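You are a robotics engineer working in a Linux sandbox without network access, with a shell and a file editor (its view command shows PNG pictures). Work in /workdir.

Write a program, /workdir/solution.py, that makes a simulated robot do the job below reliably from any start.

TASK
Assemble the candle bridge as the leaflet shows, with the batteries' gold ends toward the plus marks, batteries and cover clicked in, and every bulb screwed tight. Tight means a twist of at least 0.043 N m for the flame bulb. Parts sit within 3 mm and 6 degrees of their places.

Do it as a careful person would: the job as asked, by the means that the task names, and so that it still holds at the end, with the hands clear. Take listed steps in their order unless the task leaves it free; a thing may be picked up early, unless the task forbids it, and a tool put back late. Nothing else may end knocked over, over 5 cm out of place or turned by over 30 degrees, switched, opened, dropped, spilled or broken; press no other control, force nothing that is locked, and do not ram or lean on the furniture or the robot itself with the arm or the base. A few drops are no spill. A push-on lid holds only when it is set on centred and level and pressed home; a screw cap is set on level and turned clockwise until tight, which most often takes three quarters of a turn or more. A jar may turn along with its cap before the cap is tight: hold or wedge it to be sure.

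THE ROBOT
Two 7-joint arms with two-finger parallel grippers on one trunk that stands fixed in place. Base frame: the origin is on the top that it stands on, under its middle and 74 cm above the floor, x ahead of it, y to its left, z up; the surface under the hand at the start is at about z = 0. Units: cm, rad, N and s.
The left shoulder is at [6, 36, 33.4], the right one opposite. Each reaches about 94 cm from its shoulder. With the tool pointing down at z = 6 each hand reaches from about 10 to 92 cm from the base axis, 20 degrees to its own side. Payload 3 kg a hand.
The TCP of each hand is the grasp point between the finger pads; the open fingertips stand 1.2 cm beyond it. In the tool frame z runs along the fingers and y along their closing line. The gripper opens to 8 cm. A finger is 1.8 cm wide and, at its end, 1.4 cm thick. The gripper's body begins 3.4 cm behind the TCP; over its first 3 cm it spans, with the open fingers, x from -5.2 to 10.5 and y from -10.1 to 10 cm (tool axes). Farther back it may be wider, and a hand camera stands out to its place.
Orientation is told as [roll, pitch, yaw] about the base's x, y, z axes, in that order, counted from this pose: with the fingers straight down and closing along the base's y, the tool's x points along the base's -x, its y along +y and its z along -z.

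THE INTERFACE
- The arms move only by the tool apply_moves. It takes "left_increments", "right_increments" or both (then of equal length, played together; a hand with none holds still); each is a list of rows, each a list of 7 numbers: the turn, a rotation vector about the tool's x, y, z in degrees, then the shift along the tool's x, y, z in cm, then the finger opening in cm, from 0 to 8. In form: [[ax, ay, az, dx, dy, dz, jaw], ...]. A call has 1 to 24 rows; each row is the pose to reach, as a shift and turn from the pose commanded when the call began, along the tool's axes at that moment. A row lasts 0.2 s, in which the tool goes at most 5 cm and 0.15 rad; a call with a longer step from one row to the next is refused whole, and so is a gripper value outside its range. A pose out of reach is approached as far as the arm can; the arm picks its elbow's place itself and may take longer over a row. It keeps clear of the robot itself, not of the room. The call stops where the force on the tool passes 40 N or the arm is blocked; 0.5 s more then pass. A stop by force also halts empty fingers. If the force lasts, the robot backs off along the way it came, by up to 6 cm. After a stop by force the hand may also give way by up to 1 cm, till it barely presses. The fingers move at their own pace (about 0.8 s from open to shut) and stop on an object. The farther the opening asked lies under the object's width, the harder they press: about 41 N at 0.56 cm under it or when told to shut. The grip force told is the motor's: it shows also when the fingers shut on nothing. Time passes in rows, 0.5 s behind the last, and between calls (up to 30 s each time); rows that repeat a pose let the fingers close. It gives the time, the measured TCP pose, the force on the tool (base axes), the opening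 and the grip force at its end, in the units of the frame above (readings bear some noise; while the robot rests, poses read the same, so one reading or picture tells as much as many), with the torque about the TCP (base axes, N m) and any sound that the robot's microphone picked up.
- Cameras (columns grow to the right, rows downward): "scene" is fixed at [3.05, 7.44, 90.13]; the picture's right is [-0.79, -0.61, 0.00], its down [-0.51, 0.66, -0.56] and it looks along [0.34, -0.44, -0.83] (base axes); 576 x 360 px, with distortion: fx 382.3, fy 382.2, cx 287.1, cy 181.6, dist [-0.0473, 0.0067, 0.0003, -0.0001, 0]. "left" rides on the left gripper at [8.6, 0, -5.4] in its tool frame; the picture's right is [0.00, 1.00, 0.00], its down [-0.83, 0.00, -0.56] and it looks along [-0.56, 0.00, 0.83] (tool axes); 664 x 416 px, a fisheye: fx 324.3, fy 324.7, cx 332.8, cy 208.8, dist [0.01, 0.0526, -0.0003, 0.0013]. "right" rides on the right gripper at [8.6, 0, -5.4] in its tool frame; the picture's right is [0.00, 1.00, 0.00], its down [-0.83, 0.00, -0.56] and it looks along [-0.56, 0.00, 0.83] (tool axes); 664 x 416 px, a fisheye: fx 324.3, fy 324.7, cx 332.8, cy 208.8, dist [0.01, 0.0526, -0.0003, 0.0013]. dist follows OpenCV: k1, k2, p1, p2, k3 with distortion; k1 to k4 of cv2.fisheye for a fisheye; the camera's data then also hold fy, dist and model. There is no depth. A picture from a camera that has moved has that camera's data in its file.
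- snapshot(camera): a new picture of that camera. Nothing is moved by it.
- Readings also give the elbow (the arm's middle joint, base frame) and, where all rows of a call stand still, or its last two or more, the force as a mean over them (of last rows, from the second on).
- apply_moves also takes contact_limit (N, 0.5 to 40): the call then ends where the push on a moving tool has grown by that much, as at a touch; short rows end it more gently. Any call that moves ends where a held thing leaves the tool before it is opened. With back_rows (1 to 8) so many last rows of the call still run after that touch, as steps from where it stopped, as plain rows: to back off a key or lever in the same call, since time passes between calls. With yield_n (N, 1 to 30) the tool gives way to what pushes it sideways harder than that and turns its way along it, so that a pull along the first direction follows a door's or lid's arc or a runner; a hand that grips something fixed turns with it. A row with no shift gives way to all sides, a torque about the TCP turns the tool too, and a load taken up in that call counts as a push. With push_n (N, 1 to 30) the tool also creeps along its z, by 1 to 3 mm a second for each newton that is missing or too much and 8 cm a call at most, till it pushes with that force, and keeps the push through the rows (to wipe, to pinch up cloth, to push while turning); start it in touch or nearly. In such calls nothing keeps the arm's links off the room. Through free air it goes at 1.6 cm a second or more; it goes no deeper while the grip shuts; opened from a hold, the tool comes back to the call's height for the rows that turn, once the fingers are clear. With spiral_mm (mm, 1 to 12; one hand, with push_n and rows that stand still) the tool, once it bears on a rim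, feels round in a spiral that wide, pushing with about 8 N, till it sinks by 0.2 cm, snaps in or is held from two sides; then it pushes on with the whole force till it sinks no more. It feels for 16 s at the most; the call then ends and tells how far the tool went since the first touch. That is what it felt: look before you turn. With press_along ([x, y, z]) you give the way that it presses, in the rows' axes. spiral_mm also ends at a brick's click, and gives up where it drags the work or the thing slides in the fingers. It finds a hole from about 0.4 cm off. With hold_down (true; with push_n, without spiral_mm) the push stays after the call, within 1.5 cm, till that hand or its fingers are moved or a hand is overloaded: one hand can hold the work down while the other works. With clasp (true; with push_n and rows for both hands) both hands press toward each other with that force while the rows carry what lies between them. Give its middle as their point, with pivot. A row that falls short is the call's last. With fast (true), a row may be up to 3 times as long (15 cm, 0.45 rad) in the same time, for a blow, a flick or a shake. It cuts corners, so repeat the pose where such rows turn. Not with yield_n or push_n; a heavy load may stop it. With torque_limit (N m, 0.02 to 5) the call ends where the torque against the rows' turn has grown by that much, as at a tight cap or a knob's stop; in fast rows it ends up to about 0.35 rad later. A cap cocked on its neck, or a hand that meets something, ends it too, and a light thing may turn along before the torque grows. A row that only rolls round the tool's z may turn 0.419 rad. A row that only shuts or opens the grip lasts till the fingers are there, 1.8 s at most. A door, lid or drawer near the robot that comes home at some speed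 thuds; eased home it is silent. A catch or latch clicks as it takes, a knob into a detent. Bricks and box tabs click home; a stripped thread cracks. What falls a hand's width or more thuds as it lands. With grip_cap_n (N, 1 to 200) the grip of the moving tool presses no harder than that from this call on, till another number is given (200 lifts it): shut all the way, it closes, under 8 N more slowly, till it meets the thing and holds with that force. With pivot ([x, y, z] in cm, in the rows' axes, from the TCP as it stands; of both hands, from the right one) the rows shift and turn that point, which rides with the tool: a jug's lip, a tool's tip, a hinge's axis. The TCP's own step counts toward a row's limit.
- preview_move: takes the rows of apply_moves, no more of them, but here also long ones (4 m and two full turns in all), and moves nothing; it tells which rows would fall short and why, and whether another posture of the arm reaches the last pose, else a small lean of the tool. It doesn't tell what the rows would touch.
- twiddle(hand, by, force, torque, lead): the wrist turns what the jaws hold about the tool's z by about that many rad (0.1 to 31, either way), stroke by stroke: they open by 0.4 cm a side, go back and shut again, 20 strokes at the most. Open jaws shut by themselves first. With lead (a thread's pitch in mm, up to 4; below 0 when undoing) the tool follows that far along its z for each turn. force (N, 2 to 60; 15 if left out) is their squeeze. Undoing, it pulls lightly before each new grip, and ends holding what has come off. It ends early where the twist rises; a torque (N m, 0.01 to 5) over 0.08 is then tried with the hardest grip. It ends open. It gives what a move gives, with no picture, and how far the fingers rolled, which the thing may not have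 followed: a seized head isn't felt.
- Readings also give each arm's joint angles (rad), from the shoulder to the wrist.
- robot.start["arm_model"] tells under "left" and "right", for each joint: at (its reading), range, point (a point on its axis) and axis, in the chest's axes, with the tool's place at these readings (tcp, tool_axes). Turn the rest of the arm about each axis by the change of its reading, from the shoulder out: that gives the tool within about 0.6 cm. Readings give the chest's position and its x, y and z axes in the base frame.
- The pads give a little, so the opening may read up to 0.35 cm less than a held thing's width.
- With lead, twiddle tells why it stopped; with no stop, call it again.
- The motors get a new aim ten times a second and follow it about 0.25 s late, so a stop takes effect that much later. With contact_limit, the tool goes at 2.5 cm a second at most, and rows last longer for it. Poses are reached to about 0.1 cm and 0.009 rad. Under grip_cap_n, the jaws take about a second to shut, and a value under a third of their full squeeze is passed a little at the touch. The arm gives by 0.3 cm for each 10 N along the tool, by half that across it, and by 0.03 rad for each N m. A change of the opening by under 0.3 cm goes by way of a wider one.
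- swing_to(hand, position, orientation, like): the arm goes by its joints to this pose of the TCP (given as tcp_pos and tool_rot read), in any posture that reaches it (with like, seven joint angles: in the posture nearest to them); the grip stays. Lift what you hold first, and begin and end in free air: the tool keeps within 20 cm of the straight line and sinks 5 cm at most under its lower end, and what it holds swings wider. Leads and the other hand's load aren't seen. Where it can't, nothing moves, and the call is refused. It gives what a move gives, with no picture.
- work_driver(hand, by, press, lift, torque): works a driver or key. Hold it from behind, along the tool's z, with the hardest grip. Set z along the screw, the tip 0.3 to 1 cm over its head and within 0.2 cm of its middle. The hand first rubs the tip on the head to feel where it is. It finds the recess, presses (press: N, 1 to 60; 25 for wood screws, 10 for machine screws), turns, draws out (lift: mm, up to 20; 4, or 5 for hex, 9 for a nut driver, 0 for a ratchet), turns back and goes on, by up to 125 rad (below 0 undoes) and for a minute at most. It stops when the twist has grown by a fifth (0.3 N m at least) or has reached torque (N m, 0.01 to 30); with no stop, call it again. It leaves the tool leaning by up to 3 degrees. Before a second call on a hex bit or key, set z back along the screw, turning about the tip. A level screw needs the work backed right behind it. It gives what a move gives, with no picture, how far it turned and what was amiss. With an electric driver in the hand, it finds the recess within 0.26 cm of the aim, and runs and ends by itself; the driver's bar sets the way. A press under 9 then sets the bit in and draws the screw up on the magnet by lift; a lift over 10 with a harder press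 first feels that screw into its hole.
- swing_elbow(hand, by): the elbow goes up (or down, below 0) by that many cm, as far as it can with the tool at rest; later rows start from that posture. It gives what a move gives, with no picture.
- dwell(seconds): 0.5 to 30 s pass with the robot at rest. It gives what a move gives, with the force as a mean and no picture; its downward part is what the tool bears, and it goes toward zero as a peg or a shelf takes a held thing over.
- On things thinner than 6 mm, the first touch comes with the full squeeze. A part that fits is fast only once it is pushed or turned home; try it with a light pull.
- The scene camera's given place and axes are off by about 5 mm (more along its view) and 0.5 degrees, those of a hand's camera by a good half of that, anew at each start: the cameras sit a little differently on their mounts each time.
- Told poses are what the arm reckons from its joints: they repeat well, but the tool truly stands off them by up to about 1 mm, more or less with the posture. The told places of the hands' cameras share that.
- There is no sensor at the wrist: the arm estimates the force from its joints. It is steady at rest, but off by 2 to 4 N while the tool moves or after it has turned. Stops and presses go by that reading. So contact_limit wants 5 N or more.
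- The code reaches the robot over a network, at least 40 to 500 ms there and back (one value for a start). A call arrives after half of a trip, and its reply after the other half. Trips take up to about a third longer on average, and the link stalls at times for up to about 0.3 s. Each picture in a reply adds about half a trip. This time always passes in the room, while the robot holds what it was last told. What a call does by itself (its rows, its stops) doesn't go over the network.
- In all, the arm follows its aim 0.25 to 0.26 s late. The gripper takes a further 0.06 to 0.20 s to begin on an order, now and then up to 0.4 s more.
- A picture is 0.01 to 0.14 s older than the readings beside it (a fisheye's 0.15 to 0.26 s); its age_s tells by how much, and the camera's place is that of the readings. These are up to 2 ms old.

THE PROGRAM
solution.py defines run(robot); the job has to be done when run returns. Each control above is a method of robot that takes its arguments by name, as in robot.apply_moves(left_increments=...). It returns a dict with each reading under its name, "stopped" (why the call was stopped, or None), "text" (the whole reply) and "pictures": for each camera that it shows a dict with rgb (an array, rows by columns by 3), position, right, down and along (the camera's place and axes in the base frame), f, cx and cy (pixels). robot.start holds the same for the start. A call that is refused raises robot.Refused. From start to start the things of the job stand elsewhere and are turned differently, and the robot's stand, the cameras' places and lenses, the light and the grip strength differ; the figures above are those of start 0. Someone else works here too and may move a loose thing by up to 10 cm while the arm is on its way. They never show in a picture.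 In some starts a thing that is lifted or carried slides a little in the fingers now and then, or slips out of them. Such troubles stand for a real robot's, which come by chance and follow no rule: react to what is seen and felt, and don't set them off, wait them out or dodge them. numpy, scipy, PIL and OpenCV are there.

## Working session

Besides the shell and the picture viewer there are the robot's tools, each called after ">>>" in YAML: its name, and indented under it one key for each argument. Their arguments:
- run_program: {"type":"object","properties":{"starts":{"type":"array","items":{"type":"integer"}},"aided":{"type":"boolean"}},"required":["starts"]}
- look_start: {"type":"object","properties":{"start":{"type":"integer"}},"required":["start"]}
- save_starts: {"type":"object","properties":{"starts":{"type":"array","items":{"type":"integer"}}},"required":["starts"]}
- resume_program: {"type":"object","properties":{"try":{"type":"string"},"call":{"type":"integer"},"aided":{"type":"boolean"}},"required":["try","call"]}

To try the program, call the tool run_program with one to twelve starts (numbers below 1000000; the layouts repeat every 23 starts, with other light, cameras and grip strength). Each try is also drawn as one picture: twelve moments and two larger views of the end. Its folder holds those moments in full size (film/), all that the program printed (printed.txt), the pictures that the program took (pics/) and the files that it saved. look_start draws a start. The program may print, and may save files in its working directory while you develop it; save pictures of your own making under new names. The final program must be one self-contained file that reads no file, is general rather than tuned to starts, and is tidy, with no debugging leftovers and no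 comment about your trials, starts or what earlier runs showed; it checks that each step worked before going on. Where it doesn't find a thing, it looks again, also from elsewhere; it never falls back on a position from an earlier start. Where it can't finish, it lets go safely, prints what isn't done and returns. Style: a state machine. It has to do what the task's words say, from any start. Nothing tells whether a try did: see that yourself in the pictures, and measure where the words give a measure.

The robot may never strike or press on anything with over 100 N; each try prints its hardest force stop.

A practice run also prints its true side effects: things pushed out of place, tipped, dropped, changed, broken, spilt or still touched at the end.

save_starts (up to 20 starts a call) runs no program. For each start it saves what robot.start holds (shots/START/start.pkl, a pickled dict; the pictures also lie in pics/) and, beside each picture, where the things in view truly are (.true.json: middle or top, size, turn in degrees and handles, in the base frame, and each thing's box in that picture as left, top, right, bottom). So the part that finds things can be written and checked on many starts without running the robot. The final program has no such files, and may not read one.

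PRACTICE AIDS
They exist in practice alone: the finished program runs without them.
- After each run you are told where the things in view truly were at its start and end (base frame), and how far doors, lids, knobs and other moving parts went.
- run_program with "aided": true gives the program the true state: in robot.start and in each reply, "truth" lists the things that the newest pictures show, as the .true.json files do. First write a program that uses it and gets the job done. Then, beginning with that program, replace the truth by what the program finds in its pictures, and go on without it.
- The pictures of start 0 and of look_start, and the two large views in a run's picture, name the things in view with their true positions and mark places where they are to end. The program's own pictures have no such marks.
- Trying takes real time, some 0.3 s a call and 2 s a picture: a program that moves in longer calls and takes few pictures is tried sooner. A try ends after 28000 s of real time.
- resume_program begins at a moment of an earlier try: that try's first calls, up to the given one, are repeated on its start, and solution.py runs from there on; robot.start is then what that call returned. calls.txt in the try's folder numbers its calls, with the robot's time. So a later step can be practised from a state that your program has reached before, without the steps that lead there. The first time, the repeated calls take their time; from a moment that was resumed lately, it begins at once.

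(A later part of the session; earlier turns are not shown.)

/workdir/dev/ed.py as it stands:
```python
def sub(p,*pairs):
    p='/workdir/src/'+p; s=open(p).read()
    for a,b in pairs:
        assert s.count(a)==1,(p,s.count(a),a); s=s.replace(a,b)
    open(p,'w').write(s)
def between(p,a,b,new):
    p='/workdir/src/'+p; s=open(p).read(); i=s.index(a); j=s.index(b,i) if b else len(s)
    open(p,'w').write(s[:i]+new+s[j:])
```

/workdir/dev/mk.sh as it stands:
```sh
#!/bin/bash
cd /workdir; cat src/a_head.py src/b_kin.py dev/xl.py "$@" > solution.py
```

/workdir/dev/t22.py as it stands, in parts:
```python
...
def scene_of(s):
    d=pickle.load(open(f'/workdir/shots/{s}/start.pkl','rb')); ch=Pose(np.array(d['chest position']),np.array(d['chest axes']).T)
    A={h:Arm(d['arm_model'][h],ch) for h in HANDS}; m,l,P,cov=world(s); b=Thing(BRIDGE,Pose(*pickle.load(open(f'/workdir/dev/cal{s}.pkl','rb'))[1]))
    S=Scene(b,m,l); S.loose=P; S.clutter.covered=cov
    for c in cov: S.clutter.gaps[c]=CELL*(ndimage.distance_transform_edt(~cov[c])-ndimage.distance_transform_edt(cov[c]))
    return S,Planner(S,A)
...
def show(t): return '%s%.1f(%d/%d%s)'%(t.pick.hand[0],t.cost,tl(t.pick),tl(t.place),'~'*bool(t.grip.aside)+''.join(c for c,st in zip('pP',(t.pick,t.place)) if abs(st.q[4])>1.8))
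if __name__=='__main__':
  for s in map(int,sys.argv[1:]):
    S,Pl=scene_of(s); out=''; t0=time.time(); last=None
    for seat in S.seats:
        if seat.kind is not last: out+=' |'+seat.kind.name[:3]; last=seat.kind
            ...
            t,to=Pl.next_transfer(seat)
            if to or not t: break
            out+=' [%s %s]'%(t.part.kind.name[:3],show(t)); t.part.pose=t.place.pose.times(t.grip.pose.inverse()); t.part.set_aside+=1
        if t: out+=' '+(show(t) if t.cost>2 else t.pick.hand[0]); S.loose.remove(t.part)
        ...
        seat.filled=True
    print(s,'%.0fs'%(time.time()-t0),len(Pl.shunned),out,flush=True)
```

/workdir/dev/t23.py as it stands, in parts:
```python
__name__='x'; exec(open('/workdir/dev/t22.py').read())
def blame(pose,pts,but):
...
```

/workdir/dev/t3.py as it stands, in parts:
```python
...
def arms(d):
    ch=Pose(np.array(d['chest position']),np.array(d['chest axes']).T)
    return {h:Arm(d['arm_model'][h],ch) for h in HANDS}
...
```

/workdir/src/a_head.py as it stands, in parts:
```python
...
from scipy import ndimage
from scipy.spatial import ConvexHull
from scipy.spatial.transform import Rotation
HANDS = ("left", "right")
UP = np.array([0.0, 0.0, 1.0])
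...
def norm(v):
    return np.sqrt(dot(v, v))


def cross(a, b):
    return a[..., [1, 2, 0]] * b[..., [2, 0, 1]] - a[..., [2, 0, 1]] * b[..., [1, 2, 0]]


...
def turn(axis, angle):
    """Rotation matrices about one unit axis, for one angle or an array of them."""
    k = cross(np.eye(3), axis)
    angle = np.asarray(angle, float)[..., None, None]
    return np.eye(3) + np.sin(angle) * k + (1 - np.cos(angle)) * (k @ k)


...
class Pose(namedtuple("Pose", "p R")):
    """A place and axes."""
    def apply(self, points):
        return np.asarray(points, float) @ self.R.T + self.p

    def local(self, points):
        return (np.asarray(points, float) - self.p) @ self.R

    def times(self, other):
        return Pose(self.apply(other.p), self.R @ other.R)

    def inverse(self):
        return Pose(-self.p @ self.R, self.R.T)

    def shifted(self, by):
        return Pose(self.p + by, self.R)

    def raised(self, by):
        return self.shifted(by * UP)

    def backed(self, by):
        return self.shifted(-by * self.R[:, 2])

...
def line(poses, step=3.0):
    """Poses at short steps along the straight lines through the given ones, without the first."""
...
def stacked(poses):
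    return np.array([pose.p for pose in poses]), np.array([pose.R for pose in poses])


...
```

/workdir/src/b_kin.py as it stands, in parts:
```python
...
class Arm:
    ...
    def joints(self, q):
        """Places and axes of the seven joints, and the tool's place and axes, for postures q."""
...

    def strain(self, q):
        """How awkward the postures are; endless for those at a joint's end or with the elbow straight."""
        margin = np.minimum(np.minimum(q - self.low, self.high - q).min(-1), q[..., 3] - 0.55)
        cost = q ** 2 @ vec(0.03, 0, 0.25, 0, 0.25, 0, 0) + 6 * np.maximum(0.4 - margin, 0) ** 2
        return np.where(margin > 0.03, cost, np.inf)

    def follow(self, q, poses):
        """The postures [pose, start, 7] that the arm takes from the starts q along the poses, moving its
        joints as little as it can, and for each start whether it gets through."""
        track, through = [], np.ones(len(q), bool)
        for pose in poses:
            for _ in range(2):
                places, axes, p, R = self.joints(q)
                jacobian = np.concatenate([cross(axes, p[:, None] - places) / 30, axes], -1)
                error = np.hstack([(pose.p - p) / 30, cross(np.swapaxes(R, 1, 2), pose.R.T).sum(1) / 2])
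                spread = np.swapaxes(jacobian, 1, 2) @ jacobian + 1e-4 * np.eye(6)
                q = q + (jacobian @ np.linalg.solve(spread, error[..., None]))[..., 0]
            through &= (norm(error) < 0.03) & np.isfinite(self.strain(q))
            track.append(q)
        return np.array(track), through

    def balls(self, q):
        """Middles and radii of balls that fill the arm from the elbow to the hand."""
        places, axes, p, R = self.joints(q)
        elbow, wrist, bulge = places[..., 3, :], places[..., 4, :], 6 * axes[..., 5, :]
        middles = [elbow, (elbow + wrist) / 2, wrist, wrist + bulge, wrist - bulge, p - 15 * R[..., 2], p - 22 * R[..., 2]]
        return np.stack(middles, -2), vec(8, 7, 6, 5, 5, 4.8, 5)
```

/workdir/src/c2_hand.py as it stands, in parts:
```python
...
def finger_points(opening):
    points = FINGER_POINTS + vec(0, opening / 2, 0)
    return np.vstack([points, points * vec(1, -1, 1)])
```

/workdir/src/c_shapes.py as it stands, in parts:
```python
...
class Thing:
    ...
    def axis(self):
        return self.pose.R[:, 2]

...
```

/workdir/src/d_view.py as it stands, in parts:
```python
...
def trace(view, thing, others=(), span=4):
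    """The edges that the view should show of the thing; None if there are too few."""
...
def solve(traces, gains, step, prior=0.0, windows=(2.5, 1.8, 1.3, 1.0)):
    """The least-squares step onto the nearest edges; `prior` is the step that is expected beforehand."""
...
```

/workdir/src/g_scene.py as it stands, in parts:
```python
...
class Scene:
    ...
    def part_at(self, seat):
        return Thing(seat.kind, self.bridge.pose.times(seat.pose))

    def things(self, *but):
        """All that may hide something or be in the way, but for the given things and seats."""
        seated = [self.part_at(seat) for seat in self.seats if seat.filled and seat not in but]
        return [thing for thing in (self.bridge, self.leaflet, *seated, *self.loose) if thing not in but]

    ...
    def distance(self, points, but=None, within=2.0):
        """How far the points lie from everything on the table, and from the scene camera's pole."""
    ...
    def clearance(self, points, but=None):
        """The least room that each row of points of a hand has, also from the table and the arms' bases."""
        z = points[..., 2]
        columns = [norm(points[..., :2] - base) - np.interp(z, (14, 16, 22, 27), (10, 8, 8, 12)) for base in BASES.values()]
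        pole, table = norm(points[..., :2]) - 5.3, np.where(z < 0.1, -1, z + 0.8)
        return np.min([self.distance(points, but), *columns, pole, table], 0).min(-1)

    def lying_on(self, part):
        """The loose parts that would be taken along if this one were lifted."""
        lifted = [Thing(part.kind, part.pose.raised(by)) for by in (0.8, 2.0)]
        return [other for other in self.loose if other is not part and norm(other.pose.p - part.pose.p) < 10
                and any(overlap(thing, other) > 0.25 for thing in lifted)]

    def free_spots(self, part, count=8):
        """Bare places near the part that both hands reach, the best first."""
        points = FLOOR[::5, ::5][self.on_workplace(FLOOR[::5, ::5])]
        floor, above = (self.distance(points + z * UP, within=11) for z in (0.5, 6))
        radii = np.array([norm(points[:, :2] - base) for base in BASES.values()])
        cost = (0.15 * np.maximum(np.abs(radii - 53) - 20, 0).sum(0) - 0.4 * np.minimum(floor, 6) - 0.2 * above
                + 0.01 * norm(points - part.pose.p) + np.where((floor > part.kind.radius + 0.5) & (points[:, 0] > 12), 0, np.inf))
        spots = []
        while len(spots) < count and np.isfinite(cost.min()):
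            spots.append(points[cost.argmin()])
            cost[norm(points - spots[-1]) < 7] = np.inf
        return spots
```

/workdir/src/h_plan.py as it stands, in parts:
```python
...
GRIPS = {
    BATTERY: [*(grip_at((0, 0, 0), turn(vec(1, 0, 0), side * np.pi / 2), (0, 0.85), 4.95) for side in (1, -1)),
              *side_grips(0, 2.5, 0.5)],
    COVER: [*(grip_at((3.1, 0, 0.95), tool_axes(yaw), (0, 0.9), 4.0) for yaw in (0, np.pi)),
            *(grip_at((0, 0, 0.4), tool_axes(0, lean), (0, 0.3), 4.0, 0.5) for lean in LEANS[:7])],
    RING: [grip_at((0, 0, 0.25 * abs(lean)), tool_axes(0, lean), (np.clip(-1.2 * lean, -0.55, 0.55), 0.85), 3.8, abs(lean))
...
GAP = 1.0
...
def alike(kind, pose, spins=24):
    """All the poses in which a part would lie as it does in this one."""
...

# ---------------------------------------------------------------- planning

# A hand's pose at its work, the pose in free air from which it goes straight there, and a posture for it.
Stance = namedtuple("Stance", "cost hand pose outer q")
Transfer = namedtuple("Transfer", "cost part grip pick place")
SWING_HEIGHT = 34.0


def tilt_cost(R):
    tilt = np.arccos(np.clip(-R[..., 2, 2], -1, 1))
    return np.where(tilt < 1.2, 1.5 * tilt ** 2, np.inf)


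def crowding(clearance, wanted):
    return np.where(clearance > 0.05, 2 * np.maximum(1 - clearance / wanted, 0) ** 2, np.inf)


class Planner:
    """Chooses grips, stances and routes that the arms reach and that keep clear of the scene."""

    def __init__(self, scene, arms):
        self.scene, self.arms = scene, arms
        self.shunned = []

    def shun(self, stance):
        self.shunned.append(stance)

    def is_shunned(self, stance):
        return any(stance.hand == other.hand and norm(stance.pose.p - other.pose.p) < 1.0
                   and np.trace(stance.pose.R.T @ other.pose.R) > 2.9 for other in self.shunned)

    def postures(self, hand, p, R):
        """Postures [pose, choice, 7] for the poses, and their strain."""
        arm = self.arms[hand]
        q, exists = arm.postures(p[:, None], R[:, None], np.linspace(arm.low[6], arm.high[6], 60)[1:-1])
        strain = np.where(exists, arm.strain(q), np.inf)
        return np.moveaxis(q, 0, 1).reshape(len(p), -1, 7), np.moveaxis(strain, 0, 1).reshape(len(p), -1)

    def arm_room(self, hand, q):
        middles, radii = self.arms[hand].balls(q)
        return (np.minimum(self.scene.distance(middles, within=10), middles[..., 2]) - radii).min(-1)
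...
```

```bash
cd /workdir; export OMP_NUM_THREADS=1 OPENBLAS_NUM_THREADS=1
python - <<'E'
exec(open('dev/ed.py').read())
between('h_plan.py','# ---------------------------------------------------------------- planning',None,'''# ---------------------------------------------------------------- planning

# A hand's pose at its work, the pose from which it goes straight there, the one it goes on to, and a posture.
Stance = namedtuple("Stance", "cost hand pose before after q")
Transfer = namedtuple("Transfer", "cost part grip pick place")


def tilt_cost(R):
    tilt = np.arccos(np.clip(-R[..., 2, 2], -1, 1))
    return np.where(tilt < 1.6, 1.5 * tilt ** 2, np.inf)


def crowding(clearance, wanted):
    return np.where(clearance > 0.05, 2 * np.maximum(1 - clearance / wanted, 0) ** 2, np.inf)


def placed(points, p, R):
    """The points of a hand at each of its poses."""
    return points @ np.swapaxes(R, 1, 2) + p[:, None]


def pick_choices(part, grip, spins):
    tool = grip.pose.shifted(grip.aside * grip.pose.R[:, 1])
    tools = [pose.times(tool) for pose in alike(part.kind, part.pose, spins)]
    return [(0.0, tool, tool.backed(7.5), tool.raised(5)) for tool in tools]


def place_choices(kind, goals, grip):
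    """`goals` lists (cost, pose of the part, height from which it comes down)."""
    return [(cost, tool, tool.raised(height), tool) for cost, goal, height in goals
            for tool in (pose.times(grip.pose) for pose in alike(kind, goal))]


def spot_goals(kind, spot):
    """The ways to lay a part down at a spot on the table."""
    goals = []
    for axes in [LYING] if kind is BATTERY else stances(kind):
        place = spot + (0.05 - (kind.corners @ axes[2]).min()) * UP
        yaws = np.arange(4) * np.pi / 4 if axes is LYING or kind is COVER else [0.0]
        goals += [(0.0, Pose(place, turn(UP, yaw) @ axes), 4.0) for yaw in yaws]
    return goals


class Planner:
    """Chooses grips, stances and routes that the arms reach and that keep clear of the scene."""

    def __init__(self, scene, arms):
        self.scene, self.arms = scene, arms
        self.shunned = []

    def is_shunned(self, stance):
        return any(stance.hand == other.hand and norm(stance.pose.p - other.pose.p) < 0.5
                   and np.trace(stance.pose.R.T @ other.pose.R) > 2.96 for other in self.shunned)

    def arm_room(self, hand, q):
        middles, radii = self.arms[hand].balls(q)
        shoulder, = (arm.shoulder for name, arm in self.arms.items() if name != hand)
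        gaps = [self.scene.distance(middles, within=10), middles[..., 2], norm(middles - shoulder) - 12]
        return (np.min(gaps, 0) - radii).min(-1)

    def stances(self, choices, opening, but=None, hands=HANDS):
        """The workable ones among choices of (cost, pose, before, after), for any of the hands, the best first."""
        p, R = stacked([choice[1] for choice in choices])
        costs = tilt_cost(R) + [choice[0] for choice in choices]
        for points, wanted in ((PALM_POINTS[:60], 0.05), (finger_points(opening), 0.8), (PALM_POINTS, 1.5)):
            left = np.flatnonzero(np.isfinite(costs))
            costs[left] += crowding(self.scene.clearance(placed(points, p[left], R[left]), but), wanted)
        left, found = np.flatnonzero(np.isfinite(costs)), []
        for hand in hands if len(left) else ():
            q, strain = self.arms[hand].easiest(p[left], R[left])
            totals = costs[left] + strain + crowding(self.arm_room(hand, q), 2.0)
            found += [Stance(total, hand, *choices[i][1:], posture) for i, total, posture in zip(left, totals, q) if total < np.inf]
        return sorted(found, key=lambda stance: stance.cost)

    def along(self, hand, q, *poses):
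        """The posture in which the arm ends if it goes straight through the poses from q; None if it can't."""
        steps = line(poses)
        track, through = self.arms[hand].follow(q, steps)
        palms = placed(PALM_POINTS, *stacked(steps))
        if through and min(self.scene.clearance(palms).min(), self.arm_room(hand, track).min()) > 0:
            return track[-1]

    def works(self, stance):
        return all(self.along(stance.hand, stance.q, stance.pose, end) is not None for end in (stance.before, stance.after))

    def best(self, stances):
        return next(filter(self.works, (stance for stance in stances if not self.is_shunned(stance))), None)

    def transfer(self, parts, goals, hands=HANDS, spins=24):
        """The best way for one hand to take one of the parts to one of the goals, or None."""
        kind = parts[0].kind
        grips = GRIPS[kind]

        def least_tilt(poses):
            axes = np.array([pose.R for one in poses for pose in alike(kind, one)])
            return np.array([tilt_cost(axes @ grip.pose.R).min() for grip in grips])

        @functools.cache
        def options(number, part):
            grip = grips[number]
            if part:
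                return self.stances(pick_choices(part, grip, spins), grip.width + GAP + 2 * abs(grip.aside), part, hands)
            return self.stances(place_choices(kind, goals, grip), grip.width + GAP, None, hands)

        @functools.cache
        def best(number, part, hand):
            return self.best(stance for stance in options(number, part) if stance.hand == hand)

        placing = least_tilt([goal for _, goal, _ in goals]) + [grip.cost for grip in grips]
        bounds = [(bound, number, part) for part in parts for number, bound in enumerate(placing + least_tilt([part.pose]))]
        chosen, least = None, np.inf
        for (bound, number, part), hand in itertools.product(sorted(bounds, key=lambda entry: entry[0]), hands):
            if bound < least and options(number, None):
                costs = [min((s.cost for s in options(number, at) if s.hand == hand), default=np.inf) for at in (part, None)]
                if grips[number].cost + sum(costs) < least and best(number, part, hand) and best(number, None, hand):
                    pick, place = best(number, part, hand), best(number, None, hand)
                    cost = grips[number].cost + pick.cost + place.cost
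                    if cost < least:
                        chosen, least = Transfer(cost, part, grips[number], pick, place), cost - 0.2
        return chosen

    def seat_goals(self, seat):
        pose = self.scene.part_at(seat).pose
        return [(0.25 * rank, pose.raised(drop), max(seat.entry - drop, 0) + 1) for rank, drop in enumerate(seat.drops)]

    def set_aside(self, part, onward):
        """A transfer of the part to a free spot, from which it can go on to the goals `onward`, if there are any."""
        if not any(self.best(self.stances(pick_choices(part, grip, 72), grip.width + GAP + 2 * abs(grip.aside), part))
                   for grip in GRIPS[part.kind]):
            return None
        for spot in self.scene.free_spots(part):
            goals = spot_goals(part.kind, spot)
            transfer = self.transfer([part], goals) or self.transfer([part], goals, spins=72)
            if transfer:
                before, part.pose = part.pose, transfer.place.pose.times(transfer.grip.pose.inverse())
                goes_on = not onward or self.transfer([part], onward)
                part.pose = before
                if goes_on:
                    return transfer

    def next_transfer(self, seat):
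        """The transfer that fills the seat, else one that prepares that; and the seat, or None for the latter."""
        parts = [part for part in self.scene.loose if part.kind is seat.kind]
        free = [part for part in parts if not self.scene.lying_on(part)]
        goals = self.seat_goals(seat)
        direct = free and self.transfer(free, goals)
        if direct and (direct.cost < 7 or direct.part.set_aside):
            return direct, seat
        near = {other: None for part in parts for other in self.scene.in_the_way(part) if not direct}
        for part in (*free, *near):
            transfer = part.set_aside < 2 and self.set_aside(part, part in free and goals)
            if transfer:
                return transfer, None
        return direct, seat

    def rooms(self, hand, q, points):
        """The TCP's places, and the room of the hand, of the arm, and above things that may have come to stand anywhere."""
        _, _, p, R = self.arms[hand].joints(q)
        points = placed(points, p, R)
        shoulders = np.min([norm(points - arm.shoulder).min(1) for arm in self.arms.values()], 0) - 12
        return p, np.stack([self.scene.clearance(points), np.minimum(self.arm_room(hand, q), shoulders), points[..., 2].min(1) - 5.5], 1)

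    def route(self, hand, start, goal, points):
        """Postures through which the arm swings from one posture to another with the points clear of everything."""
        arm, random = self.arms[hand], np.random.default_rng(len(self.shunned))
        ends, end_rooms = self.rooms(hand, np.array([start, goal]), points)

        def clear(q):
            places, rooms = self.rooms(hand, q, points)
            wanted = np.minimum(1.8, (end_rooms - 0.15 + 0.15 * norm(places[:, None] - ends)[..., None]).min(1))
            return (rooms > wanted).all(1)

        nodes = [start, goal]
        for q in (start, goal, (start + goal) / 2):
            nodes += list(arm.follow(q, line([arm.pose(q), arm.pose(q).raised(24)], 4.1))[0])
        for spread in (0.0, 0.3, 0.6, 0.9):
            extra = np.vstack([nodes[2:], random.choice(nodes, 150 * (spread > 0)) + spread * random.normal(size=(150 * (spread > 0), 7))])
            extra = extra[np.isfinite(arm.strain(extra))]
            nodes = np.vstack([nodes[:2], extra[clear(extra)][:100]])
            p = arm.joints(nodes)[2]
            low = np.maximum(22 - p[:, 2], 0)
            lengths = (12 + 8 * np.abs(nodes - nodes[:, None]).max(-1) + 0.3 * norm(p - p[:, None])
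                       + 0.03 * (low + low[:, None]) * norm((p - p[:, None])[..., :2]))
            checked = set()
            while len(checked) < 60:
                before = csgraph.dijkstra(lengths, indices=1, return_predecessors=True)[1]
                if before[0] < 0:
                    break
                path = [0]
                while path[-1] != 1:
                    path.append(before[path[-1]])
                for a, b in zip(path, path[1:]):
                    count = int(max(norm(p[a] - p[b]) / 2, np.abs(nodes[a] - nodes[b]).max() / 0.1)) + 2
                    if (a, b) not in checked and not clear(np.linspace(nodes[a], nodes[b], count)).all():
                        lengths[a, b] = lengths[b, a] = np.inf
                    checked.add((a, b))
                if np.isfinite(lengths[path[:-1], path[1:]]).all():
                    return nodes[path[1:]]
''')
between('b_kin.py','    def follow(self','    def balls','''    def easiest(self, p, R):
        """The least awkward posture for each of the poses, and its strain."""
        q, exists = self.postures(p[:, None], R[:, None], np.linspace(self.low[6], self.high[6], 60)[1:-1])
        strain = np.hstack(np.where(exists, self.strain(q), np.inf))
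        return np.hstack(q)[np.arange(len(p)), strain.argmin(1)], strain.min(1)

    def pose(self, q):
        return Pose(*self.joints(q)[2:])

    def follow(self, q, poses):
        """The postures that the arm takes along the poses, moving its joints as little as it can,
        and whether it gets through."""
        track, misses = [], []
        for pose in poses:
            for _ in range(2):
                places, axes, p, R = self.joints(q)
                gains = np.hstack([cross(axes, p - places) / 30, axes])
                error = np.hstack([(pose.p - p) / 30, cross(R.T, pose.R.T).sum(0) / 2])
                q = q + gains @ np.linalg.solve(gains.T @ gains + 1e-4 * np.eye(6), error)
            track.append(q)
            misses.append(norm(error))
        return np.array(track), max(misses) < 0.03 and np.isfinite(self.strain(np.array(track))).all()

''')
sub('a_head.py',("from scipy.spatial import ConvexHull","from scipy.sparse import csgraph\nfrom scipy.spatial import ConvexHull"))
sub('g_scene.py',("np.interp(z, (14, 16, 22, 27), (10, 8, 8, 12))","np.interp(z, (14, 16, 40, 50), (10, 8, 8, 0))"),
('''    def free_spots(''','''    def in_the_way(self, part):
        """The loose parts that lie on this one, else those close by, the nearest first."""
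        near = [other for other in self.loose if other is not part and norm(other.pose.p - part.pose.p) < 11]
        return self.lying_on(part) or sorted(near, key=lambda other: norm(other.pose.p - part.pose.p))

    def free_spots('''))
s=open('dev/t22.py').read()
s=s.replace("            if to or not t: break\n","            if t: out+=trip(t)\n            if to or not t: break\n").replace("last=None\n","last=None; Q={h:Pl.arms[h].at for h in HANDS}; hops=[]\n")
s=s.replace("if __name__","""def trip(t):
    h=t.pick.hand; o=''; pts=np.vstack([PALM_POINTS,finger_points(t.grip.width+1)]); q=Q[h]
    for st,held in ((t.pick,0),(t.place,1)):
        g=Pl.along(h,st.q,st.pose,st.before)
        r=Pl.route(h,q,g,np.vstack([pts,t.grip.pose.local(t.part.kind.corners)]) if held else pts)
        if r is None: o+='!route%d'%held
        else: hops.append(len(r))
        q=Pl.along(h,st.q,st.pose,st.after)
        if not held: S.loose.remove(t.part)
    S.loose.append(t.part); Q[h]=g; return o
if __name__""").replace("len(Pl.shunned),","np.bincount(hops),")
open('dev/t22.py','w').write(s)
E
(timeout 570 python dev/t22.py 20 0 7 10 11 22 16 4 > v/o1.txt 2>&1 &  timeout 570 python dev/t22.py 18 5 12 13 6 8 14 17 > v/o2.txt 2>&1; wait); cat v/o1.txt v/o2.txt
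```

```text
20 25s [ 0  5 33  2]  |bat r l2.9(0/30) |cov l |dri l r r l [sle l3.9(44/45)] [sle r0.6(14/14)] r |sle r l r r l |bul l l l l l
0 40s [ 0  3 28  2]  |bat r r3.2(15/0) |cov r2.3(0/0) |dri!route1 r2.8(0/0P)!route0 r l r l |sle l!route0 r2.3(30/30) r2.6(30/60) l2.9(30/60) r3.5(15/75) |bul r2.3(29/30) r r r r
7 46s [ 0  4 23  3]  |bat r r |cov l |dri!route1 r l!route1 r!route0 r!route1 l |sle!route1 r r l l!route1 [sle r1.6(10/0)] l2.7(30/59) |bul r l l l!route0!route1 l
10 28s [ 0  3 27  2  1]  |bat!route1 r!route0!route1 r5.4(15/0~) |cov [cov r1.2(15/14)] l |dri r!route1 l l l l |sle l l!route0 l r l |bul l l l l l
11 20s [ 0  7 28  4]  |bat!route1 r [bat l0.7(5/0)] l |cov r |dri r l r r [sle l0.4(0/0)] l |sle l r l r r |bul r l l l r3.0(51/45)
22 32s [ 0  6 19  3]  |bat!route1 r3.1(15/15P) NONE |cov!route0!route1 r3.4(0/0P) |dri l!route0 r l!route0!route1 l l |sle l l l l l |bul l r l r l
16 41s [ 0  6 26  3]  |bat l r3.3(13/30) |cov!route1 r3.6(0/0P) |dri!route0 r2.2(29/29) l!route1 l l4.6(29/29~) [sle l0.3(14/14)] l2.1(15/14) |sle l l l l l |bul l r r2.0(30/29) r r2.2(29/29)
4 37s [ 0  5 31  3]  |bat l3.0(15/0) [bat r6.1(45/45p)] r |cov!route1 r3.4(0/0) |dri l l l2.2(15/15) [sle r0.9(14/14)] r2.5(30/30)!route1 [sle r0.7(14/14)]!route0 r |sle l l r l r |bul l l l l l
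18 52s [ 0  5 22  4]  |bat!route1 r!route0!route1 r3.0(0/0P) |cov!route0!route1 r3.3(0/0P) |dri!route0 r!route1 r2.4(14/15) r3.2(45/45) r4.4(15/15p) [sle l0.0(0/0)] r |sle r r r r r2.7(45/45) |bul r r r r r
5 30s [ 0  6 23]  |bat!route1 r2.9(0/0P)!route0!route1 r4.2(15/0P) |cov NONE |dri l!route0 r l r r4.0(30/30~) |sle l r l r!route1 r3.5(45/45) |bul l r r r r3.7(59/59)
12 43s [ 0  6 20  2  1]  |bat!route1 r2.2(15/0P)!route0!route1 r4.5(15/0P) |cov!route0 [cov r1.1(14/14)]!route1 r3.7(0/0P) |dri l!route1 l!route0 l l3.0(30/30)!route0!route1 r3.8(45/45) |sle l l l l l |bul l l l r r3.6(59/59)
13 28s [ 0  4 28  2]  |bat l [bat l1.9(0/0)]!route1 l |cov NONE |dri r l!route0 r!route1 l3.5(29/30~) [sle r1.2(1/15)] r |sle l l r r l2.2(30/60) |bul l l r l!route1 r
6 73s [ 0  5 13  3]  |bat!route1 l3.7(0/0) r3.8(30/0P) |cov!route0!route1 [cov r2.8(45/45)]!route0 l2.1(0/0) |dri!route1 r2.4(14/14P) l!route1 l!route0 l!route0!route1 r3.2(29/29) |sle!route1 r2.5(14/14) l!route1 l!route0 r r |bul!route1 r2.0(14/14) l!route1 l!route0!route1 l!route0 r
8 48s [ 0  3 19  6]  |bat!route1 l r2.9(0/0P) |cov NONE |dri!route0 l l l l!route0 l2.5(15/15) |sle!route1 l l l l l2.7(30/59) |bul!route1 l!route0 l r r r
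14 20s [ 0  4 29  2]  |bat [bat r1.0(15/15)]!route1 r NONE |cov l2.4(0/0) |dri l l l l r |sle l r r l2.4(30/59) r2.8(30/59) |bul l l r l r
17 24s [ 0  5 26  3]  |bat!route1 r!route0 [bat r4.4(55/45)] l |cov NONE |dri r r l l l |sle r l l l r2.4(28/59) |bul l r r r l
```

```bash
cd /workdir; export OMP_NUM_THREADS=1 OPENBLAS_NUM_THREADS=1; cat > dev/t24.py <<'E'
src=open('/workdir/dev/t22.py').read().replace("if r is None: o+='!route%d'%held","""if r is None:
            o+='!route%d'%held; P=np.vstack([pts,t.grip.pose.local(t.part.kind.corners)]) if held else pts
            e,rm=Pl.rooms(h,np.array([q,g]),P); print(h,t.part.kind.name,held,e.round(0).tolist(),rm.round(1).tolist(),q.round(1),g.round(1))
            for x in (q,g):
                a=Pl.arms[h]; tr=a.follow(x,line([a.pose(x),a.pose(x).raised(24)],4.1))[0]; print('     ',Pl.rooms(h,tr,P)[1].min(1).round(1),a.strain(tr).round(1))""")
exec(src)
E
(python dev/t24.py 7 13 > v/o1.txt 2>&1 & python dev/t24.py 18 11 > v/o2.txt 2>&1; wait);  cut -c1-200 v/o1.txt | head -30; cut -c1-200 v/o2.txt | head -30
```

```text
right drip ring 1 [[16.0, 17.0, 6.0], [11.0, -4.0, 13.0]] [[2.0, 2.0, -0.5], [1.0, 2.0, 5.9]] [ 1.3  0.5  0.1  2.2 -0.1  0.4  0.1] [ 1.1 -0.2  0.3  2.9  0.2  0.4 -1.6]
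      [2. 2. 2. 2. 2. 2.] [0.1 0.1 0.1 0.1 0.1 0.1]
      [1.1 1.1 1.1 1.1 1.1 1.1] [0.6 0.5 0.4 0.2 0.1 0.1]
right drip ring 1 [[36.0, 33.0, 6.0], [16.0, -1.0, 15.0]] [[2.0, 2.0, -0.5], [1.0, 1.5, 8.1]] [ 1.1  1.   0.   1.2 -0.   0.9 -2.5] [ 0.8 -0.2  0.5  2.8  0.2  0.5 -1.7]
      [2. 2. 2. 2. 2. 2.] [0. 0. 0. 0. 0. 0.]
      [1.1 0.9 0.8 0.8 0.8 0.8] [0.3 0.2 0.1 0.1 0.1 0.1]
right drip ring 0 [[16.0, -1.0, 15.0], [29.0, 39.0, 9.0]] [[1.7, 1.5, 8.3], [2.0, 1.3, 2.2]] [ 0.8 -0.2  0.5  2.8  0.2  0.5 -1.7] [ 0.9  1.2  0.8  1.  -0.8  1.2 -3.4]
      [1.1 0.9 0.8 0.8 0.8 0.8] [0.3 0.2 0.1 0.1 0.1 0.1]
      [0.8 1.3 1.2 1.  1.  1.1] [0.5 0.6 0.6 0.6 0.7 inf]
left drip ring 1 [[64.0, 28.0, 7.0], [22.0, 2.0, 17.0]] [[1.0, 2.0, -0.5], [1.0, 2.0, 10.3]] [-0.2  0.5  0.4  2.2  0.1  0.3 -1.1] [ 0.8 -0.1  0.3  2.7  0.3  0.8 -2.6]
      [1. 1. 1. 1. 1. 1.] [0.  0.1 0.1 0.1 0.1 0.1]
      [2. 2. 2. 2. 2. 2.] [0.1 0.1 0.1 0.1 0.1 0.1]
right sleeve 1 [[49.0, 12.0, 10.0], [11.0, -4.0, 16.0]] [[2.0, 2.0, -0.5], [1.0, 2.0, 5.9]] [ 0.8  0.6  0.   1.8 -0.   0.7  0.3] [ 1.2 -0.3  0.2  2.9  0.1  0.5 -1.6]
      [2. 2. 2. 2. 2. 2.] [0. 0. 0. 0. 0. 0.]
      [1.1 1.1 1.1 1.1 1.1 1.1] [0.5 0.4 0.2 0.1 0.1 0.1]
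right sleeve 1 [[13.0, 11.0, 7.0], [37.0, -13.0, 6.0]] [[1.7, 0.6, -0.5], [2.0, 2.0, -1.4]] [ 1.3  0.4  0.1  2.4 -0.2  0.6 -1.7] [ 0.6  0.2  0.   2.7 -0.   0.2 -1.7]
      [0.5 0.5 0.5 0.5 0.5 0.5] [0.1 0.1 0.1 0.1 0.1 0.1]
      [2. 2. 2. 2. 2. 2.] [0.1 0.1 0.1 0.1 0.  0. ]
left bulb 0 [[27.0, 5.0, 16.0], [7.0, -18.0, 10.0]] [[0.7, 2.0, 9.7], [1.8, 1.2, 3.6]] [ 0.9 -0.2  0.1  2.8  0.   0.5 -0.4] [ 0.6  0.6  0.9  2.2 -0.7  0.7 -3.5]
      [2. 2. 2. 2. 2. 2.] [0.1 0.1 0.  0.  0.  0. ]
      [ 0.9  0.6 -0.5 -0.9 -0.9 -4.2] [0.8 1.2 inf inf inf inf]
left bulb 1 [[7.0, -18.0, 8.0], [22.0, 2.0, 19.0]] [[1.1, 1.4, -0.5], [1.0, 2.0, 10.3]] [ 0.7  0.6  0.8  2.2 -0.8  0.6 -3.4] [ 1.  -0.3  0.1  2.8  0.   0.6  1.1]
      [ 1.1  0.7  0.4 -0.8 -0.9 -0. ] [0.7 1.  inf inf inf 1.5]
      [2. 2. 2. 2. 2. 2.] [0.1 0.1 0.  0.  0.  0. ]
7 58s [ 0  4 23  3]  |bat r r |cov l |dri!route1 r l!route1 r!route0 r!route1 l |sle!route1 r r l l!route1 [sle r1.6(10/0)] l2.7(30/59) |bul r l l l!route0!route1 l
left battery 1 [[14.0, 0.0, 7.0], [27.0, -11.0, 6.0]] [[2.0, 2.0, -0.4], [0.8, 2.0, -1.3]] [ 1.3  0.1  0.1  2.8 -0.1  0.2 -1. ] [ 1.   0.4  0.1  2.3 -0.1  0.4  1.3]
      [1.5 1.2 1.1 1.1 1.  1. ] [0.3 0.3 0.2 0.2 0.1 0.1]
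      [1.5 2.  2.  2.  2.  2. ] [0. 0. 0. 0. 0. 0.]
right drip ring 0 [[33.0, 5.0, 13.0], [8.0, 16.0, 9.0]] [[1.7, 2.0, 6.1], [2.0, 0.4, 2.2]] [ 1.   0.2  0.   2.4 -0.   0.5 -0.1] [ 0.7  0.5  0.8  2.3 -0.7  0.6 -3.5]
      [2. 2. 2. 2. 2. 2.] [0. 0. 0. 0. 0. 0.]
right battery 1 [[32.0, -77.0, 7.0], [23.0, -54.0, 6.0]] [[2.0, 2.0, -0.5], [1.2, 2.0, -1.4]] [-0.9  0.3 -0.1  2.4  0.   0.4 -3.2] [-1.6  0.3  1.   2.8  2.1 -0.3 -1.2]
      [2. 2. 2. 2. 2. 2.] [0. 0. 0. 0. 0. 0.]
      [1.6 2.  2.  2.  2.  2. ] [2.4 inf inf inf inf inf]
right battery 0 [[23.0, -54.0, 6.0], [52.0, -91.0, 10.0]] [[1.2, 2.0, -0.4], [2.0, 2.0, 2.9]] [-1.6  0.3  1.   2.8  2.1 -0.3 -1.2] [-0.8  0.8 -0.1  1.5  0.1  0.9  0.7]
      [1.6 2.  2.  2.  2.  2. ] [2.4 inf inf inf inf inf]
      [2. 2. 2. 2. 2. 2.] [0. 0. 0. 0. 0. 0.]
right battery 1 [[52.0, -91.0, 7.0], [17.0, -54.0, 6.0]] [[2.0, 2.0, -0.5], [0.8, 2.0, -1.4]] [-0.8  0.9 -0.1  1.5  0.1  0.8  0.7] [-1.7  0.2  0.9  2.9  2.3 -0.2 -1.5]
      [2. 2. 2. 2. 2. 2.] [0. 0. 0. 0. 0. 0.]
      [ 1.4  2.   1.8  0.3 -0.1 -0.1] [2.6 inf inf inf inf inf]
right cover 0 [[17.0, -54.0, 6.0], [29.0, -85.0, 11.0]] [[1.2, 2.0, -0.4], [2.0, 2.0, 4.2]] [-1.7  0.2  0.9  2.9  2.3 -0.2 -1.5] [-1.1  0.3 -0.   2.3  0.   0.5  1.5]
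      [ 1.4  2.   1.8  0.3 -0.1 -0.1] [2.6 inf inf inf inf inf]
      [2. 2. 2. 2. 2. 2.] [0. 0. 0. 0. 0. 0.]
right cover 1 [[29.0, -85.0, 8.0], [23.0, -54.0, 8.0]] [[2.0, 2.0, -0.5], [0.2, 2.0, -0.6]] [-1.1  0.4 -0.   2.3  0.   0.5  1.5] [ 0.1  0.3 -1.2  2.7 -2.3 -0.4 -1.9]
      [2. 2. 2. 2. 2. 2.] [0. 0. 0. 0. 0. 0.]
      [0.9 2.  2.  2.  2.  2. ] [2.8 inf inf inf inf inf]
right drip ring 0 [[23.0, -54.0, 8.0], [39.0, -44.0, 9.0]] [[0.2, 2.0, 1.6], [2.0, 2.0, 2.2]] [ 0.1  0.3 -1.2  2.7 -2.3 -0.4 -1.9] [-0.2  0.  -0.   2.9  0.   0.2  1.3]
      [0.9 2.  2.  2.  2.  2. ] [2.8 inf inf inf inf inf]
      [2. 2. 2. 2. 2. 2.] [0.4 0.4 0.3 0.2 0.1 0. ]
right drip ring 1 [[64.0, -21.0, 7.0], [8.0, -62.0, 13.0]] [[0.7, 2.0, -0.5], [1.0, 2.0, 5.9]] [ 0.6  0.6 -0.3  2.1 -0.2  0.5  1.6] [-1.3 -0.3 -0.3  3.  -0.   0.7 -2.8]
      [0.7 0.7 0.7 0.7 0.7 0.7] [0.  0.  0.1 0.1 0.1 0.1]
      [2. 2. 2. 2. 2. 2.] [0.7 0.6 0.4 0.2 0.1 0.1]
18 56s [ 0  5 22  4]  |bat!route1 r!route0!route1 r3.0(0/0P) |cov!route0!route1 r3.3(0/0P) |dri!route0 r!route1 r2.4(14/15) r3.2(45/45) r4.4(15/15p) [sle l0.0(0/0)] r |sle r r r r r2.7(45/45) |bul r r
right battery 1 [[43.0, -40.0, 7.0], [30.0, 6.0, 6.0]] [[2.0, 2.0, -0.5], [1.2, 2.0, -1.3]] [-0.2  0.1  0.   2.8 -0.   0.2  0.7] [ 0.9  0.4  0.1  2.4 -0.1  0.4  1.1]
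      [2. 2. 2. 2. 2. 2.] [0.2 0.2 0.2 0.1 0.  0. ]
      [1.6 2.  2.  2.  2.  2. ] [0. 0. 0. 0. 0. 0.]
11 27s [ 0  7 28  4]  |bat!route1 r [bat l0.7(5/0)] l |cov r |dri r l r r [sle l0.4(0/0)] l |sle l r l r r |bul r l l l r3.0(51/45)
```

```bash
cd /workdir; export OMP_NUM_THREADS=1 OPENBLAS_NUM_THREADS=1; python - <<'E'
exec(open('dev/ed.py').read())
between('h_plan.py','    def rooms(self',None,'''
class Route:
    """Finds postures through which an arm swings from one posture to another, with some points of its hand clear."""

    def __init__(self, planner, hand, start, goal, points):
        self.planner, self.hand, self.arm, self.points = planner, hand, planner.arms[hand], points
        self.ends = np.array([start, goal])
        self.end_places, self.end_rooms = self.rooms(self.ends)
        self.random = np.random.default_rng(len(planner.shunned))
        self.margin = 1.8

    def rooms(self, q):
        """The TCP's places, and the room of the hand, of the arm, and over parts that may have come to stand anywhere."""
        _, _, p, R = self.arm.joints(q)
        points = placed(self.points, p, R)
        shoulders = np.min([norm(points - arm.shoulder).min(1) for arm in self.planner.arms.values()], 0) - 12
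        arm = np.minimum(self.planner.arm_room(self.hand, q), shoulders) + 1
        return p, np.stack([self.planner.scene.clearance(points), arm, points[..., 2].min(1) - 6], 1)

    def clear(self, q):
        """Near its ends the route may be as tight as they are."""
        places, rooms = self.rooms(q)
        eased = self.end_rooms - 0.15 + 0.06 * self.margin * norm(places[:, None] - self.end_places)[..., None]
        return (rooms > np.minimum(self.margin, eased.min(1))).all(1) & np.isfinite(self.arm.strain(q, 0))

    def rise(self, q):
        pose = self.arm.pose(q)
        return self.arm.follow(q, line([pose, pose.raised(24)], 4.1))[0]

    def climb(self, q):
        """Small steps by the joints toward the open space ahead of the shoulder."""
        chain = []
        for _ in range(14):
            steps = 0.2 * self.random.normal(size=(60, 7))
            offsets = self.arm.joints(q + steps)[2] - self.arm.shoulder
            cost = (np.abs(offsets[:, 2]) + 0.4 * np.abs(norm(offsets[:, :2]) - 42) + 0.1 * np.abs(offsets[:, 1])
                    + 3 * self.arm.strain(q + steps) + 2 * norm(q + steps - self.ends.mean(0)))
            steps = steps[cost.argsort()[:20]]
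            free = self.clear(q + steps) & self.clear(q + steps / 2)
            q = q + free.any() * steps[free.argmax()]
            chain.append(q)
        return chain

    def shortest(self, nodes):
        """The cheapest clear path over the nodes from the first to the second; low stretches cost more."""
        p = self.arm.joints(nodes)[2]
        low = np.maximum(24 - p[:, 2], 0)
        lengths = (12 + 8 * np.abs(nodes - nodes[:, None]).max(-1) + 0.3 * norm(p - p[:, None])
                   + 0.1 * np.maximum(low, low[:, None]) * norm((p - p[:, None])[..., :2]))

        @functools.cache
        def passable(a, b):
            count = int(max(norm(p[a] - p[b]) / 2, np.abs(nodes[a] - nodes[b]).max() / 0.1)) + 2
            return self.clear(np.linspace(nodes[a], nodes[b], count)).all()

        for _ in range(40):
            onward, path = csgraph.dijkstra(lengths, indices=1, return_predecessors=True)[1], [0]
            while onward[path[-1]] >= 0:
                path.append(onward[path[-1]])
            barred = [edge for edge in zip(path, path[1:]) if not passable(*edge)]
            if not barred:
                return nodes[path[1:]] if path[-1] == 1 else None
            for a, b in barred:
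                alike_a, alike_b = (np.exp(-norm(nodes - nodes[end])) for end in (a, b))
                lengths += 15 * (np.outer(alike_a, alike_b) + np.outer(alike_b, alike_a))
                lengths[a, b] = lengths[b, a] = np.inf

    def find(self):
        nodes = np.vstack([self.rise(q) for q in (*self.ends, self.ends.mean(0))])
        for self.margin in (1.8, 1.2, 0.8, 0.5):
            path = self.shortest(np.vstack([self.ends, nodes[self.clear(nodes)]]))
            if path is not None:
                return path
            nodes = np.vstack([nodes, *map(self.climb, self.ends)])
''')
sub('b_kin.py',("def strain(self, q):","def strain(self, q, least=0.04):"),("np.where(margin > 0.03, cost","np.where(margin > least, cost"))
s=open('dev/t22.py').read()
s=s.replace("r=Pl.route(h,q,g,np.vstack([pts,t.grip.pose.local(t.part.kind.corners)]) if held else pts)","t0=time.time(); r=Route(Pl,h,q,g,np.vstack([pts,t.grip.pose.local(t.part.kind.corners)]) if held else pts).find(); TT[0]+=time.time()-t0").replace("hops=[]\n","hops=[]; TT=[0]\n").replace("np.bincount(hops),","'%.0fs'%TT[0],np.bincount(hops)[1:],")
open('dev/t22.py','w').write(s)
E
(timeout 570 python dev/t22.py 20 0 7 10 11 22 16 4 > v/o1.txt 2>&1 &  timeout 570 python dev/t22.py 18 5 12 13 6 8 14 17 > v/o2.txt 2>&1; wait); cat v/o1.txt v/o2.txt | sed 's/ [lr]\b//g'
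```

```text
20 22s 4s [ 3 19 18]  |bat l2.9(0/30) |cov |dri [sle l3.9(44/45)] [sle r0.6(14/14)] |sle |bul
0 41s 16s [ 2 12 21  1]  |bat r3.2(15/0) |cov r2.3(0/0) |dri r2.8(0/0P) |sle r2.2(45/45) r2.6(30/60) l2.9(30/60) r3.5(15/75) |bul r2.3(29/30)
7 46s 22s [ 1 16 21]  |bat |cov |dri |sle [sle r1.6(10/0)] l2.7(30/59) |bul
10 19s 12s [ 2 23 12  1]  |bat r5.4(15/0~) |cov [cov r1.2(15/14)] |dri |sle |bul
11 18s 7s [ 4 21 15]  |bat [bat l0.7(5/0)] |cov |dri [sle l0.4(0/0)] |sle |bul r3.0(51/45)
22 29s 20s [ 1 19 13]  |bat r3.1(15/15P) NONE |cov!route1 r3.4(0/0P) |dri |sle |bul
16 34s 12s [ 4 13 21]  |bat r3.3(13/30) |cov r3.6(0/0P) |dri r2.3(29/29) l4.6(29/29~) [sle l0.3(14/14)] l2.1(15/14) |sle |bul r2.0(30/29) r2.3(29/29)
4 34s 19s [ 2 22 18]  |bat l3.0(15/0) [bat r6.1(45/45p)] |cov r3.4(0/0) |dri l2.2(15/15) [sle r0.9(14/14)] r2.5(30/30) [sle r0.7(14/14)] |sle |bul
18 52s 32s [ 3 11 19  3]  |bat!route1 r3.0(0/0P) |cov!route0 r3.3(0/0P) |dri r2.3(14/15) r3.2(45/45) r4.5(15/15p) [sle l0.0(0/0)] |sle r2.7(45/45) |bul
5 52s 35s [ 2 14 14]  |bat!route1 r2.9(0/0P)!route0!route1 r4.2(15/0P) |cov NONE |dri!route0 r4.0(30/30~) |sle r3.5(45/45) |bul r3.7(59/59)
12 63s 51s [ 3 15 14]  |bat!route1 r2.2(15/0P)!route0!route1 r4.5(15/0P) |cov!route0 [cov r1.1(14/14)]!route1 r3.7(0/0P) |dri l3.0(30/30)!route0 r3.8(45/45) |sle |bul r3.6(59/59)
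13 25s 14s [ 2 16 18  2]  |bat [bat l1.9(0/0)] |cov NONE |dri l3.5(29/30~) [sle r1.2(1/15)] |sle l2.2(30/60) |bul
6 86s 67s [ 1 17 12]  |bat!route1 l3.7(0/0) r3.8(30/0P) |cov [cov r2.8(45/45)]!route0 l2.1(0/0) |dri!route1 r2.4(14/14P)!route0 r3.2(29/29) |sle!route1 r2.2(14/14)!route0 |bul!route1 r2.1(14/14)!route0
8 28s 18s [ 0 16 17  1]  |bat r2.9(0/0P) |cov NONE |dri l2.5(15/15) |sle l2.7(30/59) |bul
14 12s 3s [ 0 20 16]  |bat [bat r1.0(15/15)] NONE |cov l2.4(0/0) |dri |sle l2.4(30/59) r2.8(30/59) |bul
17 15s 8s [ 0 11 25]  |bat [bat r4.4(55/45)] |cov NONE |dri |sle r2.4(28/59) |bul
```

```bash
cd /workdir; export OMP_NUM_THREADS=1 OPENBLAS_NUM_THREADS=1
cat > dev/t23.py <<'E'
__name__='x'; exec(open('/workdir/dev/t22.py').read())
def blame(pose,pts,but):
    P=pose.apply(pts); c=S.clearance(P[:,None],but); i=c.argmin(); w=[t.kind.name for t in (*S.things(but,S.leaflet),*S.keep_out) if abs(t.distance(P[i:i+1])[0]-c[i])<1e-6]
    return '%.2f %s %s'%(c[i],w or ('z%.1f'%P[i,2]),pts[i].round(0))
def diag(choices,but):
    best=[]
    for n,g in enumerate(GRIPS[kind]):
        ch=[c for c in choices(g) if np.isfinite(tilt_cost(c[1].R))]
        if not ch: continue
        op=g.width+1+2*abs(g.aside)*bool(but)
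        pts=np.vstack([finger_points(op),PALM_POINTS]); room=S.clearance(placed(pts,*stacked([c[1] for c in ch])),but); i=room.argmax()
        st=Pl.stances(ch,op,but); ok=[h for h in HANDS if Pl.best([s for s in st if s.hand==h])]
        best.append((room[i],n,(room>.05).sum(),len(st),ok,int(np.degrees(np.arccos(-ch[i][1].R[2,2].clip(-1,1)))),blame(ch[i][1],pts,but)))
    for b in sorted(best,key=lambda b:-b[0])[:2]: print('     ',*b[1:])
    print('      ok:',{h:[b[1] for b in best if h in b[4]] for h in HANDS})
for a in sys.argv[1:]:
    s,k=map(int,a.split(':')); S,Pl=scene_of(s); seat=S.seats[k]; kind=seat.kind
    for x in S.seats[:k]: x.filled=True
    S.loose=[p for p in S.loose if any(x.kind is p.kind for x in S.seats[k:])]
    print(a,seat.name,'radii',[int(norm(S.part_at(seat).pose.p[:2]-b)) for b in BASES.values()]); 
    diag(lambda g:place_choices(kind,Pl.seat_goals(seat),g),None)
    for p in S.loose:
        if p.kind is kind and not Pl.transfer([p],Pl.seat_goals(seat)):
            print('   part',S.mat.pose.local(p.pose.p).round(1),p.axis.round(1),[int(norm(p.pose.p[:2]-b)) for b in BASES.values()],len(S.free_spots(p))); diag(lambda g:pick_choices(p,g,72),p)
E
(python dev/t23.py 5:2 8:2 13:2 > v/o1.txt 2>&1 & python dev/t23.py 17:2 14:1 22:1 > v/o2.txt 2>&1; wait); cat v/o1.txt v/o2.txt
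```

```text
5:2 cover at +0 cm radii [77, 19]
      0 0 0 [] 0 -0.18 z11.5 [  2. -10.  -5.]
      1 0 0 [] 0 -0.18 z11.5 [-2. 10. -5.]
      ok: {'left': [], 'right': []}
   part [ -7.5 -32.4   1.5] [-0.  0.  1.] [109, 42] 8
      0 2 2 ['right'] 0 2.00 z4.0 [-1.  2. -1.]
      1 2 2 ['right'] 0 2.00 z4.0 [-1.  2. -1.]
      ok: {'left': [], 'right': [0, 1, 2, 3, 4, 5, 6, 7]}
8:2 cover at +0 cm radii [61, 20]
      0 4 8 ['left', 'right'] 0 0.25 ['bridge'] [-2.  7. -3.]
      1 4 8 ['left', 'right'] 0 0.23 ['bridge'] [ 2. -7. -5.]
      ok: {'left': [0, 1], 'right': [0, 1]}
   part [-23.2 -30.9   1.6] [-0. -0.  1.] [85, 15] 8
      7 1 1 [] 45 0.59 z5.9 [ 2. 10. -3.]
      0 1 1 [] 0 0.50 z6.8 [ 2. 10. -3.]
      ok: {'left': [], 'right': []}
13:2 cover at +0 cm radii [48, 35]
      0 4 8 ['left', 'right'] 0 0.25 ['bridge'] [-2. -7. -3.]
      1 4 8 ['left', 'right'] 0 0.23 ['bridge'] [ 2. -7. -5.]
      ok: {'left': [0, 1], 'right': [0, 1]}
   part [-14.4 -35.8   1.6] [-0.  0.  1.] [82, 19] 8
      7 0 0 [] 44 -0.58 z6.8 [  2. -10.  -5.]
      0 0 0 [] 0 -0.73 z6.8 [ 2. 10. -3.]
      ok: {'left': [], 'right': []}
17:2 cover at +0 cm radii [61, 30]
      0 4 8 ['left', 'right'] 0 0.25 ['bridge'] [-2.  7. -3.]
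      1 4 8 ['left', 'right'] 0 0.23 ['bridge'] [ 2. -7. -5.]
      ok: {'left': [0, 1], 'right': [0, 1]}
   part [-20.1 -33.2   1.6] [-0.  0.  1.] [88, 19] 8
      7 1 1 [] 45 0.30 z6.8 [  2. -10.  -5.]
      0 0 0 [] 0 -0.07 z13.7 [  2. -10. -10.]
      ok: {'left': [], 'right': []}
14:1 battery at +3 cm radii [52, 33]
      1 3 6 ['left', 'right'] 0 0.24 ['battery'] [0. 3. 1.]
      21 3 6 ['left', 'right'] 0 0.24 ['battery'] [0. 3. 1.]
      ok: {'left': [0, 1, 19, 20, 21, 22], 'right': [0, 1, 19, 20, 21, 22]}
   part [10.  -0.7  1.3] [ 1.  -0.2  0. ] [61, 49] 8
      16 5 10 ['left', 'right'] 15 1.32 ['bridge'] [11. -2. -4.]
      14 3 6 ['left', 'right'] 30 1.14 ['leaflet'] [-5.  2. -6.]
      ok: {'left': [14, 16, 17], 'right': [14, 16, 17]}
   part [-19.9 -33.8   1.3] [ 0.8 -0.6  0. ] [79, 13] 8
      13 3 3 [] 30 1.31 z8.5 [-5.  1. -4.]
      15 0 0 [] 17 -0.27 z7.8 [-5.  1. -4.]
      ok: {'left': [], 'right': []}
22:1 battery at +3 cm radii [71, 24]
      17 1 0 [] 30 0.28 z9.3 [  2.  10. -10.]
      0 2 4 ['left', 'right'] 0 0.24 ['battery'] [ 0. -3.  1.]
      ok: {'left': [0, 1, 19, 20, 21, 22], 'right': [0, 1, 19, 20, 21, 22]}
   part [-23.1 -21.1   1.3] [-0.7  0.7  0. ] [85, 16] 8
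      18 5 5 [] 5 1.15 z8.8 [-5. -2. -7.]
      16 0 0 [] 17 -0.51 z7.4 [-5. -2. -7.]
      ok: {'left': [], 'right': []}
```

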